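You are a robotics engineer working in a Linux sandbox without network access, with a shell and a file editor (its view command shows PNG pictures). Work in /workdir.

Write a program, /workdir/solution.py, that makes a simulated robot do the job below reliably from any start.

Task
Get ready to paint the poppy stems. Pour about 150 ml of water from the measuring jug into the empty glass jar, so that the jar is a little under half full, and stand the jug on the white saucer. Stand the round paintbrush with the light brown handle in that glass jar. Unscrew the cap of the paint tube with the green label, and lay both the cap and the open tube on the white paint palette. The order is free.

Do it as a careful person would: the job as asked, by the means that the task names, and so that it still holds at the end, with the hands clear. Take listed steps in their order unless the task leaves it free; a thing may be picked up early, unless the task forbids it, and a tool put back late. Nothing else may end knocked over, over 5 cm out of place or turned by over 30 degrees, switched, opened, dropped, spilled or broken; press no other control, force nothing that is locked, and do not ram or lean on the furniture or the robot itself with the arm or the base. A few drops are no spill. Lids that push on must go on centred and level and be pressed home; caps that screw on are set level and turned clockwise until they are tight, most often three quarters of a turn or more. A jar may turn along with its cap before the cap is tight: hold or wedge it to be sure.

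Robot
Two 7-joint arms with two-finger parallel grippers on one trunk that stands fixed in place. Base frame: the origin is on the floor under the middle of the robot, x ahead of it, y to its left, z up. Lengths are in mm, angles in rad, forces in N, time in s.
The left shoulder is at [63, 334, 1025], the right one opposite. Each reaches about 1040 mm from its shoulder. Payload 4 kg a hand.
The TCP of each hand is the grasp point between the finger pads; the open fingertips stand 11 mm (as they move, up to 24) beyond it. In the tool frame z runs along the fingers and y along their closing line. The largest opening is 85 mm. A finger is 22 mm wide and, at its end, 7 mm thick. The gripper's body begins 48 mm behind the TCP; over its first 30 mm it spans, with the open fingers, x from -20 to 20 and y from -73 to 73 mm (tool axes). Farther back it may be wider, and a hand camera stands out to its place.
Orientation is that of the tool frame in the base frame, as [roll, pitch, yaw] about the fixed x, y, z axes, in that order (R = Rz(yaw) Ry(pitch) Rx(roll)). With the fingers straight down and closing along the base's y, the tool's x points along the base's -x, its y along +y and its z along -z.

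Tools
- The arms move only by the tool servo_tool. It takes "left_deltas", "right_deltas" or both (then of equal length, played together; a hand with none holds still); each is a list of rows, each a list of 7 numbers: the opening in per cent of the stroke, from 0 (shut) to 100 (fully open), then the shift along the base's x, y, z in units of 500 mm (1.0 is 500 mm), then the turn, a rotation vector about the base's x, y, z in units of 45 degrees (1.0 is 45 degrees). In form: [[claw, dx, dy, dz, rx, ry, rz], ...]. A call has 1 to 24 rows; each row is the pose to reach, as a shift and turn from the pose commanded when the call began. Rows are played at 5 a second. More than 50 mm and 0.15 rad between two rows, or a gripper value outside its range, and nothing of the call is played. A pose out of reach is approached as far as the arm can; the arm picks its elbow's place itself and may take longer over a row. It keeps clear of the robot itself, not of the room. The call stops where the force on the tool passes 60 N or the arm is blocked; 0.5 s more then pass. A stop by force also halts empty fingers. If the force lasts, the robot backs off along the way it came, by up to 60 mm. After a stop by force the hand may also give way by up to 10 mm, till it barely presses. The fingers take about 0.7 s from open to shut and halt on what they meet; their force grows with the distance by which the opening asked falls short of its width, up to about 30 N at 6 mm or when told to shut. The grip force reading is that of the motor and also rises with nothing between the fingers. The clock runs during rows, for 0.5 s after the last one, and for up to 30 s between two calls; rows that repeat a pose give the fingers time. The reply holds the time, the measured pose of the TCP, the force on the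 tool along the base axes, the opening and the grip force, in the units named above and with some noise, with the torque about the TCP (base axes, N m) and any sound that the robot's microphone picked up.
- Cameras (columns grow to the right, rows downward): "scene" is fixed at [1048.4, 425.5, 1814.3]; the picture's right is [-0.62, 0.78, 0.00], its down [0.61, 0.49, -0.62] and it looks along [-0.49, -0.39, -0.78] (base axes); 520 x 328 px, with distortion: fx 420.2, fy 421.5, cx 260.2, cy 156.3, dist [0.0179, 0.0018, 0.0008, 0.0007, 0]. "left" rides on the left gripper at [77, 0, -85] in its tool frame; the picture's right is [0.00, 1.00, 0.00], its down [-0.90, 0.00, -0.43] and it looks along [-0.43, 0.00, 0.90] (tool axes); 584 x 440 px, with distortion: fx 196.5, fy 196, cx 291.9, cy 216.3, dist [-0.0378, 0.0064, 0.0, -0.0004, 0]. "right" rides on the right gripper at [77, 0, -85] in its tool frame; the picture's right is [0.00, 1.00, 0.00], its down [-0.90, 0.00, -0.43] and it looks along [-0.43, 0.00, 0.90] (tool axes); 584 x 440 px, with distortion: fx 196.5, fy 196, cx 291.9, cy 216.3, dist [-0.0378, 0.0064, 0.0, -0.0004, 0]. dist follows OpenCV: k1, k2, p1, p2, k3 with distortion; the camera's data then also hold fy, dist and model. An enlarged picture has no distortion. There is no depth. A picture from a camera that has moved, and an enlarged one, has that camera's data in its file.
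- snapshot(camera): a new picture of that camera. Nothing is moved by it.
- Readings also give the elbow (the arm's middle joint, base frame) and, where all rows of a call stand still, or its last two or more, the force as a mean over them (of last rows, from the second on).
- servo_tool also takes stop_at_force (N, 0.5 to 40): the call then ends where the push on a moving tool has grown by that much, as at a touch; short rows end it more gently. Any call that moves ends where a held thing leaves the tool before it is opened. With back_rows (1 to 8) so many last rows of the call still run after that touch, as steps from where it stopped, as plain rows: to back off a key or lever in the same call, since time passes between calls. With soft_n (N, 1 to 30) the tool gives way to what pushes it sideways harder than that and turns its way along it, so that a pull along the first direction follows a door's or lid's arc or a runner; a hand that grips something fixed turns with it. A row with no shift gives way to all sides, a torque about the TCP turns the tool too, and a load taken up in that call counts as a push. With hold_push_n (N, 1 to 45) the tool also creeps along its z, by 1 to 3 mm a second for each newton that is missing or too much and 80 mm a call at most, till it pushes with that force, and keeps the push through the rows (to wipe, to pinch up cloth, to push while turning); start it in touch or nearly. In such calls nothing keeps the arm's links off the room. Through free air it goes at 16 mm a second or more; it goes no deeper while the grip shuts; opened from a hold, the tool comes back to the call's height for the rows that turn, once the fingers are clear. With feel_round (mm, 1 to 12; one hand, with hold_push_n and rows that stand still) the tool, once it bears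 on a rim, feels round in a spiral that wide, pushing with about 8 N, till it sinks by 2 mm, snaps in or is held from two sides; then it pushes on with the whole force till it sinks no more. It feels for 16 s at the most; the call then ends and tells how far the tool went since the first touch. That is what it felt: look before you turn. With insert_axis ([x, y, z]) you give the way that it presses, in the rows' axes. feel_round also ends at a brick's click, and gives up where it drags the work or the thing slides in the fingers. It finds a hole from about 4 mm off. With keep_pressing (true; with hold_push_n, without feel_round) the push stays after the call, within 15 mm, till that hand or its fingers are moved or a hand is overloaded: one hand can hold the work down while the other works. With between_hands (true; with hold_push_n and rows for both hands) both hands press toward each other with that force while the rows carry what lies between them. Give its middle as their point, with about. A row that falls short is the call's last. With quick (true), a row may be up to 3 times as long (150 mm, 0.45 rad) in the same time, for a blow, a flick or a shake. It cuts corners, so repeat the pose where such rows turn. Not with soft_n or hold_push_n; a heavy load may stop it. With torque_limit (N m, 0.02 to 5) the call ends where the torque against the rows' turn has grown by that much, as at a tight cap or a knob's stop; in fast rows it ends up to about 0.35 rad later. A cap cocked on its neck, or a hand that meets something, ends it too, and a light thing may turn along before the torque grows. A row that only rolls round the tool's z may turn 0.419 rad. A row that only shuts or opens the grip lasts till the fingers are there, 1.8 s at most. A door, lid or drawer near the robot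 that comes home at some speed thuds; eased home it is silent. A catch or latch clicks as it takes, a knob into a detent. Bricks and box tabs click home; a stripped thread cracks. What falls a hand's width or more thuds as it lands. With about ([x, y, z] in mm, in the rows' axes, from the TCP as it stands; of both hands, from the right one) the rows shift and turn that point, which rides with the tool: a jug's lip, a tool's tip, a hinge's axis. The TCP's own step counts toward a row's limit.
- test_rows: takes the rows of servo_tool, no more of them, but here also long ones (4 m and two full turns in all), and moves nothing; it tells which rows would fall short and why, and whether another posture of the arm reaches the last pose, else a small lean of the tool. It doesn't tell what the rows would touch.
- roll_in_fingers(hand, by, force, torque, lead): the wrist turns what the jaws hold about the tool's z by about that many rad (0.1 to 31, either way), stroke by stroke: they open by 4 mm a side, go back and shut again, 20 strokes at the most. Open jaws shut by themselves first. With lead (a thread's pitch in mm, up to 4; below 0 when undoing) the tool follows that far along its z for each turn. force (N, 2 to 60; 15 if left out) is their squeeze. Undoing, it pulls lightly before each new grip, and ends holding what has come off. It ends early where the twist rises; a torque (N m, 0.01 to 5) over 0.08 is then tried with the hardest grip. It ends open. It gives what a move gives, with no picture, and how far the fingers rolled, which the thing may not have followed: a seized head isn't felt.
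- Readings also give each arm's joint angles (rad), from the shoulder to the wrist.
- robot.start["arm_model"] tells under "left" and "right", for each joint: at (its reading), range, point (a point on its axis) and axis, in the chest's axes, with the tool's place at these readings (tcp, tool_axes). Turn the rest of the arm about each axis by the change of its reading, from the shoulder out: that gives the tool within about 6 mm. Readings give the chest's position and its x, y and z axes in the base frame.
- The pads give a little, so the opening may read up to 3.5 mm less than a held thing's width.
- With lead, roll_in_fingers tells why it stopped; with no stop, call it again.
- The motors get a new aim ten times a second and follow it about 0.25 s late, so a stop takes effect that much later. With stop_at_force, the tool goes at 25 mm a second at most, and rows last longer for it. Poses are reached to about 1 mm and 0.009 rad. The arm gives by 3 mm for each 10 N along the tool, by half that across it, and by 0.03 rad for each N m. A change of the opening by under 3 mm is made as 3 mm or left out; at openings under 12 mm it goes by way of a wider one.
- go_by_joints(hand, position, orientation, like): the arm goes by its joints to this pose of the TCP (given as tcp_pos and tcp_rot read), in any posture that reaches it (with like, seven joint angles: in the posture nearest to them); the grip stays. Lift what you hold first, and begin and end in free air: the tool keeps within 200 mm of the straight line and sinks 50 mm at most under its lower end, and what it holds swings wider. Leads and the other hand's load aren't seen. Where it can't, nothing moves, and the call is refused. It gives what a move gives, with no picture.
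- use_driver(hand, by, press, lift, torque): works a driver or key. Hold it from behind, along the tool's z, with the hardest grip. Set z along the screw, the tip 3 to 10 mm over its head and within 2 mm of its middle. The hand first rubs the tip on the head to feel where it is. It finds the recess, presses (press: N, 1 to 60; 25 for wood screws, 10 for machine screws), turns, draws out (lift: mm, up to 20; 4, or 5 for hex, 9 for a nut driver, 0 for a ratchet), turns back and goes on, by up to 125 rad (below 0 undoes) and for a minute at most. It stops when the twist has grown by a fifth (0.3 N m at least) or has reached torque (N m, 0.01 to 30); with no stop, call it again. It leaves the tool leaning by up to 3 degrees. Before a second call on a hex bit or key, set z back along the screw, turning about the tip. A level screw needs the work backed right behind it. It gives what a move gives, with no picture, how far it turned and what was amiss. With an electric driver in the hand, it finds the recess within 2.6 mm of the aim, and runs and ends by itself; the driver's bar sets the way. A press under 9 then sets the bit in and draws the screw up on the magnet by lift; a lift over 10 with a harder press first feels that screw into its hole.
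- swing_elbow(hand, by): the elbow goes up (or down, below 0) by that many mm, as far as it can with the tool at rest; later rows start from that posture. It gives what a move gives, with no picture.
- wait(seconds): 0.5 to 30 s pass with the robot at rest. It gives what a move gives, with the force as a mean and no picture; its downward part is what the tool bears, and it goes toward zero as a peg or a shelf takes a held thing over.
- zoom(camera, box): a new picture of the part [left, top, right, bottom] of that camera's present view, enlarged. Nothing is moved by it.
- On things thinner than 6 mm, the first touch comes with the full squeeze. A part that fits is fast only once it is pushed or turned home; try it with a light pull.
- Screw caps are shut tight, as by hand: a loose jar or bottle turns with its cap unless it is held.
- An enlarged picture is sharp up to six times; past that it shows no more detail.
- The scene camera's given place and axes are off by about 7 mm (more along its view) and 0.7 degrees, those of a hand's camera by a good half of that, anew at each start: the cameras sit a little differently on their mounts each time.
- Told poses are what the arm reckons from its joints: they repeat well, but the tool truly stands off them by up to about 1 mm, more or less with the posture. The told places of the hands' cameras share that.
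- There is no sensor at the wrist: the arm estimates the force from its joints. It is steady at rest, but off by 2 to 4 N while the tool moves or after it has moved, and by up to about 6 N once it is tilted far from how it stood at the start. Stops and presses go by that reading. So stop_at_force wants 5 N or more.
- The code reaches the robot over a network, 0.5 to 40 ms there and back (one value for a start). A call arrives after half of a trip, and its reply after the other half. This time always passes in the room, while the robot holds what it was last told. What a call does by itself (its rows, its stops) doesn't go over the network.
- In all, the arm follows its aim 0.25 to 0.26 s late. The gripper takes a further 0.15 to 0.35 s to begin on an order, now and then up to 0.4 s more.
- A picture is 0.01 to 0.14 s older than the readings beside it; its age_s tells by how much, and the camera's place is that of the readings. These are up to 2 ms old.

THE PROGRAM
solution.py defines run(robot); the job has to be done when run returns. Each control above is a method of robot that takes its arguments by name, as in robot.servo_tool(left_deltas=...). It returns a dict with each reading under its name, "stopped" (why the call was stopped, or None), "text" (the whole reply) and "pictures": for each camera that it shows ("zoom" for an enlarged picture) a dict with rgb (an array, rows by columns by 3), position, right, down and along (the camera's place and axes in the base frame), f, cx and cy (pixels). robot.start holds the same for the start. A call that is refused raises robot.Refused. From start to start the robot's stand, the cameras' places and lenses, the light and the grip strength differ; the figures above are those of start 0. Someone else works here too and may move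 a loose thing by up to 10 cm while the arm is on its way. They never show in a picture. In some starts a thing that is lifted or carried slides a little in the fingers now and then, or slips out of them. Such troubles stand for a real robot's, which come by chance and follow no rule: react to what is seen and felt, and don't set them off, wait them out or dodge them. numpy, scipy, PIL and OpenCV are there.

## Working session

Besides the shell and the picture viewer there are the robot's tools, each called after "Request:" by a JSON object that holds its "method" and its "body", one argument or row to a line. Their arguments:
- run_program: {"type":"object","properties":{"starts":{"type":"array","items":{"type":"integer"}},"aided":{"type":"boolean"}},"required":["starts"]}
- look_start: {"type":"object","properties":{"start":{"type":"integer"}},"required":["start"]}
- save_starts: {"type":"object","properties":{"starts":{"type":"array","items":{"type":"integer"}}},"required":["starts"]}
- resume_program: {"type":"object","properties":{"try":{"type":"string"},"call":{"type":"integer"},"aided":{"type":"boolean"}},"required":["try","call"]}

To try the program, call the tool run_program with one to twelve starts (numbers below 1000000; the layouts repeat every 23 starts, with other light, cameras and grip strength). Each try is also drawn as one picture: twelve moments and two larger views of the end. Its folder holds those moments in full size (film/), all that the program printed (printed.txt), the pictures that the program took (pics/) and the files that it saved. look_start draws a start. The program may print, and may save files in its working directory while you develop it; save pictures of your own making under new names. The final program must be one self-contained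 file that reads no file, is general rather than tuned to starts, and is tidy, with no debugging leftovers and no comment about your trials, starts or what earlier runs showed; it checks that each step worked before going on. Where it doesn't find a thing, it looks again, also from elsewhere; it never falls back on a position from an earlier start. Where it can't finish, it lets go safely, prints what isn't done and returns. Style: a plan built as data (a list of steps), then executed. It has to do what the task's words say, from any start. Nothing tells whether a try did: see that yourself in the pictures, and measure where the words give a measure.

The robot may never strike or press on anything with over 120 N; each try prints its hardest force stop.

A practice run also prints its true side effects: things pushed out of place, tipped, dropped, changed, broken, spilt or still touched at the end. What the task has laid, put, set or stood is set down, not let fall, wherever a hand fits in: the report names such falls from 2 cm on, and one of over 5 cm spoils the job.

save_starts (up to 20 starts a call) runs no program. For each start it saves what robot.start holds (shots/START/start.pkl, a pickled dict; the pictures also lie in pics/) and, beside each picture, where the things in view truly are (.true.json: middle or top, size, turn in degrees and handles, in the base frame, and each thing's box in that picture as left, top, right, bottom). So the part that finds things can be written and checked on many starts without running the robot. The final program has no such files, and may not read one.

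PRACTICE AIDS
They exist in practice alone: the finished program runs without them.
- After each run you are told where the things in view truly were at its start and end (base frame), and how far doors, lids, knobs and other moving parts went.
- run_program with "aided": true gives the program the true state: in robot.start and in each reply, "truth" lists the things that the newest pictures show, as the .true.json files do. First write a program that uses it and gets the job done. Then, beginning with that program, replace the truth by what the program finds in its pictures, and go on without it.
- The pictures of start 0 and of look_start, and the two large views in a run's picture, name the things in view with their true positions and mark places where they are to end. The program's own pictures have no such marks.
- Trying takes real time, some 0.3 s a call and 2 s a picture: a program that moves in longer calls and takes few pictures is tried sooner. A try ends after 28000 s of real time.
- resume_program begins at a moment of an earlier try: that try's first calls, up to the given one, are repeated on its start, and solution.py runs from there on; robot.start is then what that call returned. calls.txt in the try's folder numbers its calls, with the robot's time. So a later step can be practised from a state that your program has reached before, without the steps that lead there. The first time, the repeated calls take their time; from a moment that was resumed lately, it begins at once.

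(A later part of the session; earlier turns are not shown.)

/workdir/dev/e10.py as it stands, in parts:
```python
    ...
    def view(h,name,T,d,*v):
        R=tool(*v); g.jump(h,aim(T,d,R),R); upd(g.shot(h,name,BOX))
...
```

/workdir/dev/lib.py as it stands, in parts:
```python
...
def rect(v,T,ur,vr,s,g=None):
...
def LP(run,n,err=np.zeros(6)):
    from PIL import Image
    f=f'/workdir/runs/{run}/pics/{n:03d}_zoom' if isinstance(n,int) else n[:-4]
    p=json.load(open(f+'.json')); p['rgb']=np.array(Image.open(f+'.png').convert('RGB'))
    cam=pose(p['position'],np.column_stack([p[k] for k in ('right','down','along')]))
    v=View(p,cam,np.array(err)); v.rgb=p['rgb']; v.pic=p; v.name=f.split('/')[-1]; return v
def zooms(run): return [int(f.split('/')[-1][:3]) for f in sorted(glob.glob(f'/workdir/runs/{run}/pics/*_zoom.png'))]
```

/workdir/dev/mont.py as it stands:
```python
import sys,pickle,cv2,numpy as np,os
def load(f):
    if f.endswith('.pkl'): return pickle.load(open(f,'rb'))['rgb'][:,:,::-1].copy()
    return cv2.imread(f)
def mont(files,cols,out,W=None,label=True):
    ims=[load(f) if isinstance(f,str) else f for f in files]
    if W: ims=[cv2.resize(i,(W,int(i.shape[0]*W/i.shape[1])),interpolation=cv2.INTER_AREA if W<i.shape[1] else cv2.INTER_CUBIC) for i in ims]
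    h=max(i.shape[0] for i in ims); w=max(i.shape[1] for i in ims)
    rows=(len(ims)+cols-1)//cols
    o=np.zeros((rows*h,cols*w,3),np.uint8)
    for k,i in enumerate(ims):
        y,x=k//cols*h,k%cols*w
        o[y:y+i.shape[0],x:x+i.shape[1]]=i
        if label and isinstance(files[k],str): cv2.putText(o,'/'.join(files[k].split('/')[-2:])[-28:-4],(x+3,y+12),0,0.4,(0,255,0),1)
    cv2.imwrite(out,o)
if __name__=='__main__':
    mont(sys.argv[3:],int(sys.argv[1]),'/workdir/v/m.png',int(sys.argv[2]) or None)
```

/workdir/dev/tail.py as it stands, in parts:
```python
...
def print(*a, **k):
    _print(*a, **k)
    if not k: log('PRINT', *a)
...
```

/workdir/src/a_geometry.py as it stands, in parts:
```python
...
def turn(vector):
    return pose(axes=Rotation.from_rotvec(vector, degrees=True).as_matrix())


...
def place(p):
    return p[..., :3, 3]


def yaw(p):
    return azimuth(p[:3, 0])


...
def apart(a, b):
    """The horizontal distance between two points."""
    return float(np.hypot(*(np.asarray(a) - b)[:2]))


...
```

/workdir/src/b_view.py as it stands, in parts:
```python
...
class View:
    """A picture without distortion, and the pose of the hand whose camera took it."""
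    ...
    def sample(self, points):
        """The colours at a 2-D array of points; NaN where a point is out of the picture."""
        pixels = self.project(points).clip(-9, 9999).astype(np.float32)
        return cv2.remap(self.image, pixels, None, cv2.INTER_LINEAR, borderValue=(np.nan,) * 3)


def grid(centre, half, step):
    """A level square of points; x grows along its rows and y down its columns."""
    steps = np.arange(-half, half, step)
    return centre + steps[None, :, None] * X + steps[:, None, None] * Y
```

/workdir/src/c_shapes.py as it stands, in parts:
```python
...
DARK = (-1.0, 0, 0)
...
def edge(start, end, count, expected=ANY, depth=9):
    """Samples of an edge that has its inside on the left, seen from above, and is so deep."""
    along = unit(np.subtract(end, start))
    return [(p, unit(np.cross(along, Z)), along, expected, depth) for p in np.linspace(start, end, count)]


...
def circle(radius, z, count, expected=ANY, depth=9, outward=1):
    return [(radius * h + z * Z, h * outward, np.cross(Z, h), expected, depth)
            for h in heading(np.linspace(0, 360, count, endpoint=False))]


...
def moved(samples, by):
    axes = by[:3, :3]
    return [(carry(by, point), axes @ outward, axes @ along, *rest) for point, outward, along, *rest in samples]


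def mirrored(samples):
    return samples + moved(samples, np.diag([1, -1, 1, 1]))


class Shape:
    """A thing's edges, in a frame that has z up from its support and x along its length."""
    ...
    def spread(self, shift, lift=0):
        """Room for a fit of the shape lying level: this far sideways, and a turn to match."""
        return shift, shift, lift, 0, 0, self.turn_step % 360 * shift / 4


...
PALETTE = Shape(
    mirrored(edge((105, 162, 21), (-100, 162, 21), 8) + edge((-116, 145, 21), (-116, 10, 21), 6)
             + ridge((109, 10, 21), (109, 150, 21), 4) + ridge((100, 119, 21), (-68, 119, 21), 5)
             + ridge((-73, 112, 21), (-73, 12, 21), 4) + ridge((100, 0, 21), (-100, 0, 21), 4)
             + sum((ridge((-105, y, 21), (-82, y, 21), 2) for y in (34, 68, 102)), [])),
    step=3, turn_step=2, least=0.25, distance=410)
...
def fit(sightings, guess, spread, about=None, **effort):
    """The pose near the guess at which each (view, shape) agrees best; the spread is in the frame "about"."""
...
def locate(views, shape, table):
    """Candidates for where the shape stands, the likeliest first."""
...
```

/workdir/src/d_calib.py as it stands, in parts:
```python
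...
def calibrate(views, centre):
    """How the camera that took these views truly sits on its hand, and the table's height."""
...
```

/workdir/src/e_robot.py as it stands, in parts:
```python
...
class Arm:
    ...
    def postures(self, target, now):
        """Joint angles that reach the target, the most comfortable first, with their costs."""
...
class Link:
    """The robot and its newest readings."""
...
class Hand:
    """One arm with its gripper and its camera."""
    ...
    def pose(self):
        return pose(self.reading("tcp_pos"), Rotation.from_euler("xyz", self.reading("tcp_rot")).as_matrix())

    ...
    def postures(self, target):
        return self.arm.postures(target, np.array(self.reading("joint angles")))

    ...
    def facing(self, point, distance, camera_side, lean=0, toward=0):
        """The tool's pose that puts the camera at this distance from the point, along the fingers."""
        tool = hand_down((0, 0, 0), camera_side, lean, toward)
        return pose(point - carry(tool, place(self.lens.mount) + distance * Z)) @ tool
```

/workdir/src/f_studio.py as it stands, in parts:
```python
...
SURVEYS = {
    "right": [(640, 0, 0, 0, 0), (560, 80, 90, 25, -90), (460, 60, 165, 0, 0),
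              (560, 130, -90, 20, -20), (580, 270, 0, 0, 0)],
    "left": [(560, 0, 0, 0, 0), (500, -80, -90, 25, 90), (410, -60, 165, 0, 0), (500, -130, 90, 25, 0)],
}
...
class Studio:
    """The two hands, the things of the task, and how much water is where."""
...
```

View /workdir/v/m.png

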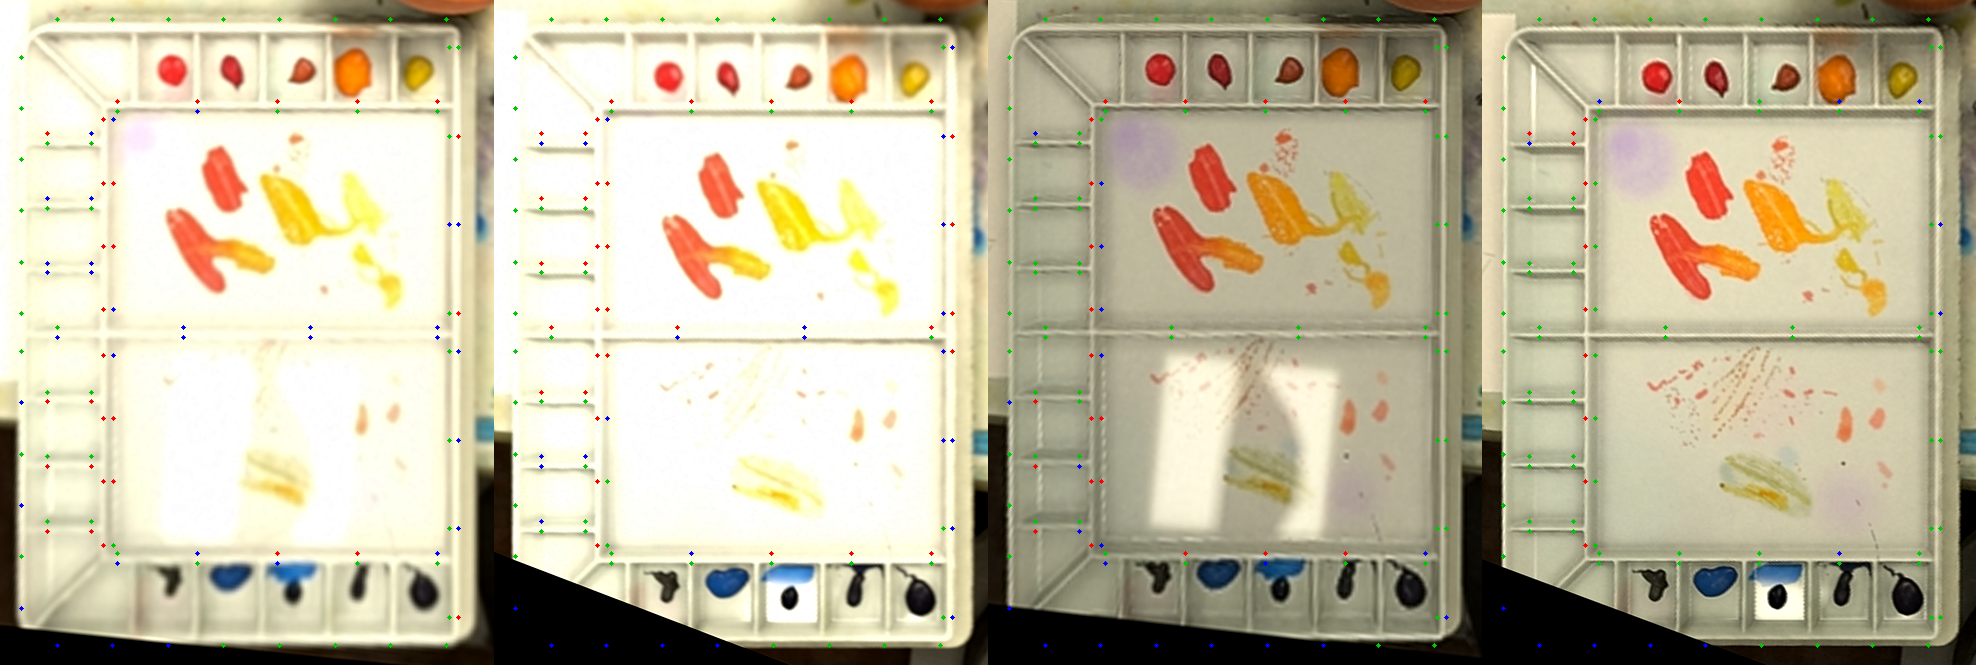

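```bash
cd /workdir && cat src/a_geometry.py src/b_view.py src/c_shapes.py src/d_calib.py src/e_robot.py src/f_studio.py > solution.py && cat >> solution.py <<'EOF'

def run(robot):
    import pickle
    np.set_printoptions(precision=2, suppress=True, linewidth=200)
    s = dict(robot.start)
    print(list(s))
    s0 = pickle.load(open('/workdir/shots/0/start.pkl', 'rb')) if 0 else None
    print('joints', s['left_joint angles'], s['left_tcp_pos'], s['left_tcp_rot'], s['left_elbow'], 'right', s['right_tcp_pos'], s['right_elbow'])
    class R: pass
    st = Studio.__new__(Studio)
    link = Link(robot)
    if 'arm_model' not in s: print('no model'); return
    robot.start['pictures'].update(robot.snapshot(camera='left')['pictures'])
    h = Hand(link, 'left')
    ahead, sideways, *att = SURVEYS['left'][2]
    aim = np.r_[h.arm.shoulder[:2] + (ahead, sideways), 750]
    T = h.facing(aim, 425, *att)
    ang = Rotation.from_matrix(T[:3, :3]).as_euler('xyz')
    for c, j in h.postures(T): print(round(c, 2), j)
    for c, j in h.postures(T) + [(0, None)]:
        try:
            r = robot.go_by_joints(hand='left', position=place(T).tolist(), orientation=ang.tolist(), **({} if j is None else {'like': j.tolist()}))
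            print('ok', j, r['left_joint angles'], r['t']); break
        except robot.Refused as e: print('refused', j, e)
EOF
```

```text
(no output)
```

Request:
{"method": "resume_program", "body": {
  "try": "085_start670008",
  "call": 123
}}

```text
start 670008: the program ran to its end; ended at 346 s after 5 calls; force stops 0; side effects: tube green is still touched; tube green/cap is still touched; picture: runs/086_start670008/film.png
truly, at the start (base frame, mm): measuring jug middle [530.0, -295.0, 822.0], turned -90.0 degrees; glass jar middle [590.0, -160.0, 802.0], turned -90.0 degrees; saucer middle [730.0, -410.0, 760.0], turned -90.0 degrees; round paintbrush middle [528.0, -26.0, 769.0], turned 168.0 degrees; sap green paint tube middle [461.0, -143.0, 757.0], turned 1.0 degrees; paint palette middle [467.0, 366.0, 765.0], turned -84.0 degrees; tube cap middle [460.0, -104.0, 759.0], turned 1.0 degrees; poppy page middle [539.0, 69.0, 765.0], turned to -0.0 degrees (shut 0.0, open 160.0); sketchbook middle [533.0, 80.0, 761.0], turned -61.0 degrees
truly, at the end (base frame, mm): measuring jug middle [721.0, -399.0, 834.0], turned 134.0 degrees; glass jar middle [590.0, -160.0, 802.0], turned -90.0 degrees; saucer middle [731.0, -409.0, 760.0], turned -92.0 degrees; round paintbrush middle [528.0, -26.0, 769.0], turned 168.0 degrees; sap green paint tube middle [418.0, -374.0, 1082.0], turned -91.0 degrees; paint palette middle [467.0, 366.0, 765.0], turned -84.0 degrees; tube cap middle [546.0, 253.0, 1070.0], turned -105.0 degrees; terracotta water pot middle [695.0, 280.0, 795.0], turned -90.0 degrees; palette lid middle [466.0, 362.0, 754.0], turned -84.0 degrees; tube cap middle [708.0, 213.0, 762.0], turned 6.0 degrees; poppy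 page middle [539.0, 69.0, 765.0], turned to -0.0 degrees (shut 0.0, open 160.0); sketchbook middle [533.0, 80.0, 761.0], turned -61.0 degrees; violet paint tube middle [712.0, 175.0, 760.0], turned 6.0 degrees; cobalt blue paint tube middle [739.0, 178.0, 765.0], turned -41.0 degrees; brass hook middle [873.0, 173.0, 899.0], turned to 80.0 degrees (shut 0.0, open 80.0); zinc white paint tube middle [733.0, 158.0, 759.0], turned -174.0 degrees
truly, parts that move: poppy page turns from 0 (shut) to 160 (open) degrees: -0 at the start, -0 to -0 on the way, -0 at the end; brass hook turns from 0 (shut) to 80 (open) degrees: 80 at the start, 80 to 80 on the way, 80 at the end; wooden paint box lid turns from 0 (shut) to 112 (open) degrees: 112 at the start, 112 to 112 on the way, 112 at the end; bamboo slats turns from 62 (shut) to 0 (open) degrees: 62.3 at the start, 62.3 to 62.3 on the way, 62.3 at the end; bamboo slats turns from 115 (shut) to 0 (open) degrees: 115.5 at the start, 115.5 to 115.5 on the way, 115.5 at the end; bamboo slats turns from 30 (shut) to 0 (open) degrees: 2.3 at the start, 2.3 to 2.3 on the way, 2.3 at the end; bamboo slats turns from 62 (shut) to 0 (open) degrees: 62.3 at the start, 62.3 to 62.3 on the way, 62.3 at the end; bamboo slats turns from 115 (shut) to 0 (open) degrees: 115.5 at the start, 115.5 to 115.5 on the way, 115.5 at the end
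['stopped', 'text', 't', 'left_tcp_pos', 'left_tcp_rot', 'left_force', 'left_torque', 'left_finger_gap', 'left_finger_force', 'left_joint angles', 'left_elbow', 'right_tcp_pos', 'right_tcp_rot', 'right_force', 'right_torque', 'right_finger_gap', 'right_finger_force', 'right_joint angles', 'right_elbow', 'chest position', 'chest axes', '1.58 times; it has an f, cx and cy of its own', 'pictures', 'arm_model']
joints [0.682, 0.686, 0.438, 0.848, 0.147, 1.794, 1.278] [563.9, 181.3, 1091.9] [-3.142, 0.438, -1.569] [271.9, 164.9, 1349.1] right [436.1, -373.8, 1099.5] [126.0, -338.0, 1440.0]
1.57 [ 0.55  0.48  0.7   1.17 -0.3   1.59 -2.79]
1.8 [ 0.43  0.45  0.49  1.17 -0.21  1.57 -2.87]
1.98 [ 0.79  0.66  1.31  1.18 -0.64  1.73 -2.53]
2.36 [-0.17  0.5  -0.59  1.14  0.27  1.58  3.04]
2.46 [ 0.23  0.44  0.13  1.16 -0.06  1.55 -2.99]
4.61 [-0.42  0.76 -1.37  1.13  0.76  1.76  2.7 ]
refused [ 0.55  0.48  0.7   1.17 -0.3   1.59 -2.79] it found no way there; nothing moved
refused [ 0.43  0.45  0.49  1.17 -0.21  1.57 -2.87] it found no way there; nothing moved
refused [ 0.79  0.66  1.31  1.18 -0.64  1.73 -2.53] it found no way there; nothing moved
ok [-0.17  0.5  -0.59  1.14  0.27  1.58  3.04] [-0.166, 0.499, -0.585, 1.138, 0.269, 1.58, 3.044] 346.3
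```

```bash
cd /workdir && sed -n 118,150p runs/085_start620003/calls.txt | tr '\n' ';'; cat > /tmp/a.py <<'EOF'
exec(open('/workdir/dev/lib.py').read())
run='085_start620003'
z=zooms(run); print(z)
views=[LP(run,n) for n in z[:4]]
mid=np.array([555,334-67,750.])
err,table=calibrate(views,mid); print(err,table)
al=[LP(run,n,err) for n in z]
starts=[i for i,v in enumerate(al) if np.linalg.norm(place(v.camera)-place(views[0].camera))<5]
print(starts,[z[i] for i in starts])
ims=[]
mid=np.mean([np.r_[np.array([63,334])+s[:2],table] for s in SURVEYS['left']],0)
for i in starts:
    after=al[i:i+4]
    if i:
        points = np.vstack([grid(mid + zz * Z, 350, 2) for zz in (6, 14, 22)])
        then, now = (np.array([view.sample(points) for view in vs]) for vs in (views, after))
        change = np.median(np.nan_to_num(np.linalg.norm(now - then, axis=3) * np.exp(now[..., 0])), 0)
        spots = cv2.GaussianBlur(change, (0, 0), 2) - cv2.GaussianBlur(change, (0, 0), 5)
        d=np.linalg.norm(points[...,:2]-(479,340),axis=2)<10
        print(i,spots.max(),points[np.unravel_index(spots.argmax(), spots.shape)],'at cap',spots[d].max())
    if len(ims)<3: ims.append(np.hstack([rect(v,pose((479,340,767)),(-70,70),(-70,70),2.4) for v in after]))
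cv2.imwrite('/workdir/v/m.png',np.vstack(ims))
EOF
python3 /tmp/a.py
```

```text
118 273.5 s servo_tool;119 317.6 s roll_in_fingers;120 320.3 s servo_tool;121 322.4 s servo_tool;122 332.8 s go_by_joints;123 332.9 s zoom;124 334.7 s go_by_joints;125 336.0 s servo_tool;126 336.0 s zoom;127 337.9 s servo_tool;128 339.6 s servo_tool;129 340.5 s servo_tool;130 346.9 s go_by_joints;131 348.8 s servo_tool;132 350.7 s go_by_joints;133 350.7 s zoom;134 355.1 s go_by_joints;135 355.2 s zoom;136 367.6 s go_by_joints;137 367.6 s zoom;138 370.3 s go_by_joints;139 370.3 s zoom;140 378.4 s go_by_joints;141 378.4 s zoom;142 382.9 s go_by_joints;143 382.9 s zoom;144 395.3 s go_by_joints;145 395.3 s zoom;146 398.0 s go_by_joints;147 398.0 s zoom;148 399.9 s servo_tool;149 407.8 s go_by_joints;150 409.9 s servo_tool;[5, 7, 10, 12, 16, 19, 21, 24, 27, 30, 32, 34, 38, 44, 48, 51, 52, 56, 57, 58, 64, 65, 66, 72, 73, 74, 80, 81, 82, 88, 89, 96, 100, 109, 111, 116, 139, 140, 148, 152, 159, 162, 164, 166, 169, 171, 173, 175, 188, 190, 192, 194, 206, 208, 211, 213, 225, 227, 229, 231, 243, 247, 257, 259, 262, 267, 276, 281, 282, 284, 293, 294, 296, 300, 302]
[ 3.54  1.51 -0.86  0.17  0.01  0.22] 750.3100232222907
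[0, 40, 44, 48, 52, 56] [5, 159, 169, 188, 206, 225]
40 9.23259 [475.5  338.5  756.31] at cap 9.23259
44 11.868928 [477.5  336.5  756.31] at cap 11.868928
48 11.135195 [477.5  342.5  756.31] at cap 11.135195
52 12.315575 [475.5  340.5  756.31] at cap 12.315575
56 16.696157 [535.5  332.5  756.31] at cap 11.807333
```

View /workdir/v/m.png

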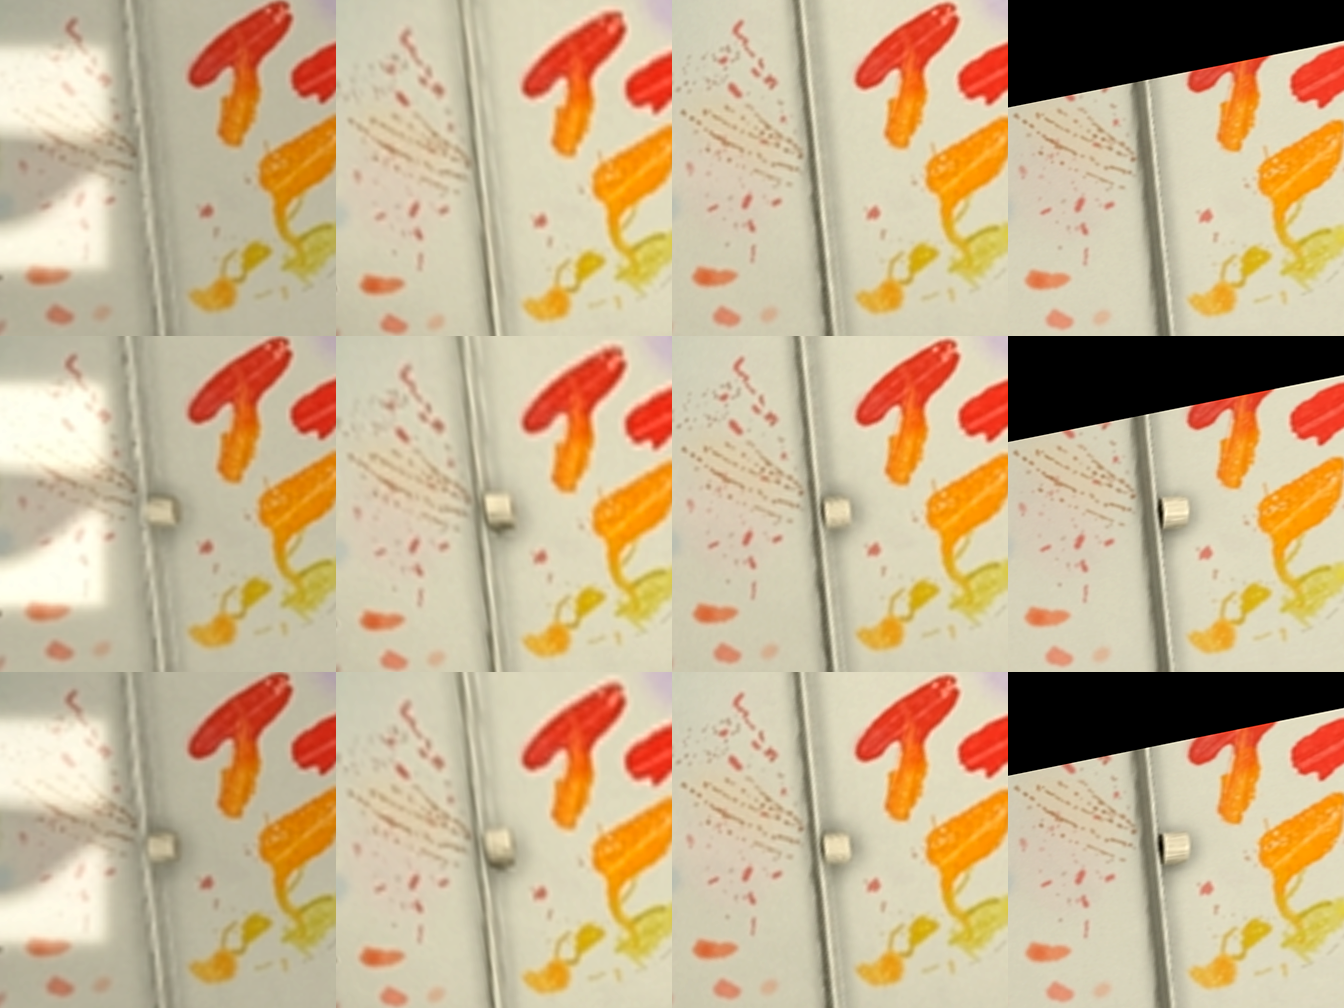

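```bash
cd /workdir && cat > /tmp/a.py <<'EOF'
exec(open('/workdir/dev/lib.py').read())
ims=[]
for run,xy in (('085_start660007',(467,366)),('085_start700011',(517,366)),('085_start690010',(467,316))):
    z=zooms(run)
    views=[LP(run,n) for n in z[:4]]
    err,table=calibrate(views,np.array([555,334-67,750.])); print(err,table)
    T=fit([(o,PALETTE) for o in views],pose((xy[0],xy[1]-5,750))@turn(-84*Z),PALETTE.spread(4)); print(place(T)-(*xy,0),yaw(T))
    for v in (views[0],views[2]):
        ims.append(np.vstack([rect(v,T@pose(13*Z),(-70,120),(110,170),3.2,10),rect(v,T@pose(13*Z),(-70,120),(-170,-110),3.2,10)]))
cv2.imwrite('/workdir/v/m.png',np.vstack([np.hstack(ims[i:i+2]) for i in (0,2,4)]))
EOF
python3 /tmp/a.py
```

```text
[-2.67  1.26  6.6   0.31  0.44 -0.13] 749.7643759061144
[  0.48  -5.8  750.  ] -83.98436563902439
[ 4.55  0.68  2.24 -0.1  -0.03 -0.  ] 751.8106453684834
[ -0.07  -4.62 750.  ] -84.3071488577868
[ 6.01 -3.46  2.57 -0.19  0.14 -0.37] 750.4417789308218
[ -0.52  -5.44 750.  ] -84.03182617374743
```

View /workdir/v/m.png

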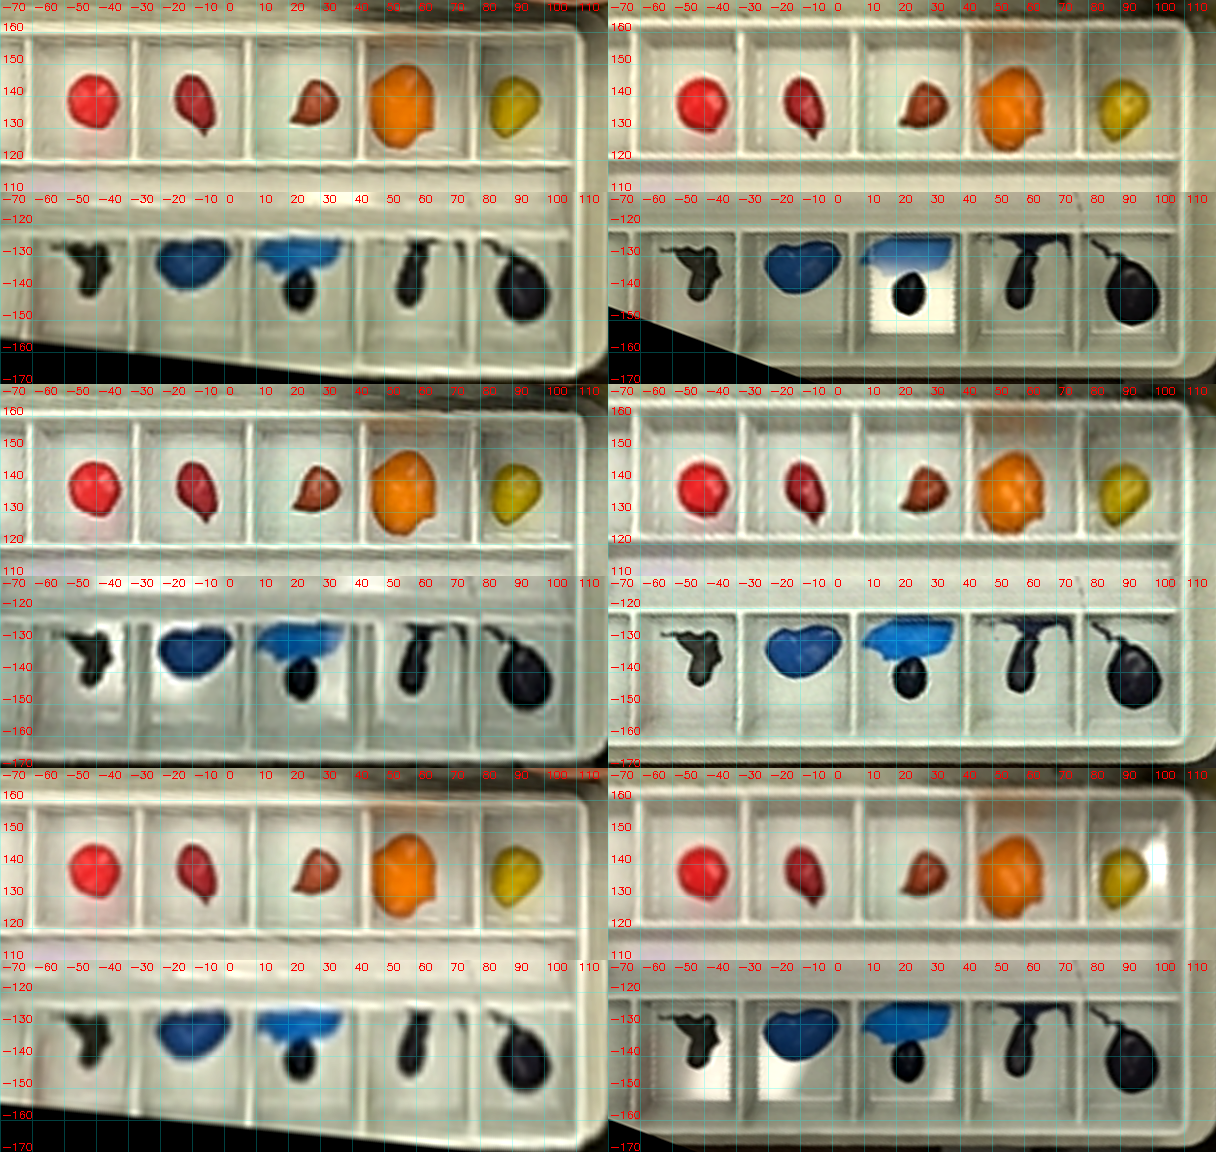

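```bash
cd /workdir && cat >> dev/lib.py <<'EOF'
def regain(v,g,err=None):
    p=dict(v.pic); rgb=p['rgb'].astype(np.float32)*g
    if g<1: rgb+=np.random.default_rng(0).normal(0,1.5,rgb.shape)
    p['rgb']=rgb.clip(0,255).astype(np.uint8)
    w=View(p,v.tool,np.zeros(6)); w.camera=v.camera; w.rgb=p['rgb']; w.pic=p
    for k in ('at','table','truth','name'):
        if hasattr(v,k): setattr(w,k,getattr(v,k))
    return w
EOF
cat > /tmp/a.py <<'EOF'
exec(open('/workdir/dev/lib.py').read())
RED=(-0.7,0.7,1.1)
def dabs(c1,c2,n=6):
    return sum((moved(circle(r,13,n,c1 if y>0 else c2),pose((x,y,0))) for x,y,r in ((-41,138,8),(-9,138,6.5),(29,138,6.5),(55,137,10.5),(91,137,8),(-41,-136,6),(-10,-133,9),(24,-142,5.5),(59,-138,5),(94,-141,9))),[])
outline=mirrored(edge((105, 162, 21), (-100, 162, 21), 8) + edge((-116, 145, 21), (-116, 10, 21), 6))
def ribs(f): return mirrored(f((109, 10, 21), (109, 150, 21), 4) + f((100, 119, 21), (-68, 119, 21), 5)+ f((-73, 112, 21), (-73, 12, 21), 4) + f((100, 0, 21), (-100, 0, 21), 4)+ sum((f((-105, y, 21), (-82, y, 21), 2) for y in (34, 68, 102)), []))
kw=dict(step=3, turn_step=2, least=0.25, distance=410)
V={'v0':PALETTE,'ribs+dabs':Shape(outline+ribs(ridge)+dabs(RED,DARK),**kw),'dabs':Shape(outline+mirrored(edge((111,10,21),(111,150,21),5))+dabs(RED,DARK),**kw)}
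for run,xy in (('085_start670008',(467,366)),('085_start660007',(467,366)),('085_start700011',(517,366)),('085_start690010',(467,316)),('044_start62',None),('063_start500000',None)):
    z=zooms(run); v0=[LP(run,n) for n in z[:4]]
    p75=np.percentile(v0[0].rgb.mean(2),75)
    for g in ((1,1.1) if '670008' in run else (1,290/p75,90/p75)):
        views=[regain(v,g) for v in v0]
        try: err,table=calibrate(views,np.array([555,334-67,750.]))
        except Failed as e: print(run,g,e); continue
        out=[]
        for k,s in V.items():
            t=time.time(); f=locate(views,s,table)
            ok=lambda p:min(apart(place(p),(x,y-5,0)) for x,y in((467,366),(517,366),(467,316)))<6 and abs(yaw(p)+84)<2
            out.append(f"{k}: {max([a for a,p in f if ok(p)]+[0]):.2f}/{max([a for a,p in f if not ok(p)]+[0]):.2f} {time.time()-t:.0f}s")
        print(run,round(g,2),err.round(2),round(table,1),' | '.join(out),flush=True)
EOF
timeout 570 python3 /tmp/a.py
```

```text
085_start670008 1 [-0.37  3.44  2.31 -0.09 -0.12 -0.15] 751.0 v0: 0.00/0.00 3s | ribs+dabs: 0.25/0.00 6s | dabs: 0.53/0.24 5s
085_start670008 1.1 [-0.26  3.48  2.24 -0.09 -0.13 -0.15] 751.1 v0: 0.00/0.08 3s | ribs+dabs: 0.19/0.00 6s | dabs: 0.52/0.25 6s
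085_start660007 1 [-2.67  1.26  6.6   0.31  0.44 -0.13] 749.8 v0: 0.35/0.18 5s | ribs+dabs: 0.39/0.15 7s | dabs: 0.52/0.22 6s
085_start660007 1.5 [-2.7   1.28  6.58  0.31  0.44 -0.13] 749.7 v0: 0.18/0.08 4s | ribs+dabs: 0.28/0.00 6s | dabs: 0.55/0.21 5s
085_start660007 0.46 [-2.67  1.28  6.61  0.32  0.44 -0.13] 749.6 v0: 0.30/0.06 4s | ribs+dabs: 0.36/0.11 7s | dabs: 0.48/0.20 5s
085_start700011 1 [ 4.55  0.68  2.24 -0.1  -0.03 -0.  ] 751.8 v0: 0.40/0.28 5s | ribs+dabs: 0.42/0.16 8s | dabs: 0.55/0.22 5s
085_start700011 1.37 [ 4.71  0.71  2.19 -0.1  -0.05 -0.02] 751.8 v0: 0.26/0.18 4s | ribs+dabs: 0.33/0.11 8s | dabs: 0.56/0.21 6s
085_start700011 0.43 [ 4.51  0.65  2.27 -0.1  -0.03 -0.  ] 751.8 v0: 0.35/0.19 5s | ribs+dabs: 0.39/0.12 7s | dabs: 0.51/0.20 7s
085_start690010 1 [ 6.01 -3.46  2.57 -0.19  0.14 -0.37] 750.4 v0: 0.35/0.30 6s | ribs+dabs: 0.39/0.15 8s | dabs: 0.52/0.21 6s
085_start690010 1.7 [ 6.03 -3.37  2.54 -0.18  0.14 -0.37] 750.4 v0: 0.19/0.12 5s | ribs+dabs: 0.29/0.00 7s | dabs: 0.54/0.22 6s
085_start690010 0.53 [ 6.02 -3.44  2.57 -0.18  0.14 -0.38] 750.4 v0: 0.30/0.18 6s | ribs+dabs: 0.36/0.13 8s | dabs: 0.49/0.21 6s
044_start62 1 [ 1.7  -0.04  6.35  0.36  0.3   0.08] 750.4 v0: 0.33/0.30 5s | ribs+dabs: 0.37/0.15 9s | dabs: 0.50/0.23 6s
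044_start62 2.17 [ 1.69 -0.06  6.35  0.36  0.3   0.08] 750.4 v0: 0.00/0.00 4s | ribs+dabs: 0.19/0.00 7s | dabs: 0.50/0.23 6s
044_start62 0.68 [ 1.67 -0.08  6.37  0.36  0.3   0.08] 750.4 v0: 0.30/0.25 6s | ribs+dabs: 0.35/0.13 8s | dabs: 0.48/0.22 7s
063_start500000 1 [ 0.7  -2.91  2.21  0.21  0.22  0.04] 751.3 v0: 0.37/0.22 6s | ribs+dabs: 0.41/0.16 9s | dabs: 0.54/0.24 7s
063_start500000 2.02 [ 0.6  -3.13  2.15  0.18  0.23  0.05] 751.4 v0: 0.13/0.00 4s | ribs+dabs: 0.25/0.09 7s | dabs: 0.56/0.25 7s
063_start500000 0.63 [ 0.69 -2.87  2.25  0.22  0.22  0.05] 751.3 v0: 0.33/0.14 7s | ribs+dabs: 0.37/0.13 9s | dabs: 0.51/0.20 7s
```

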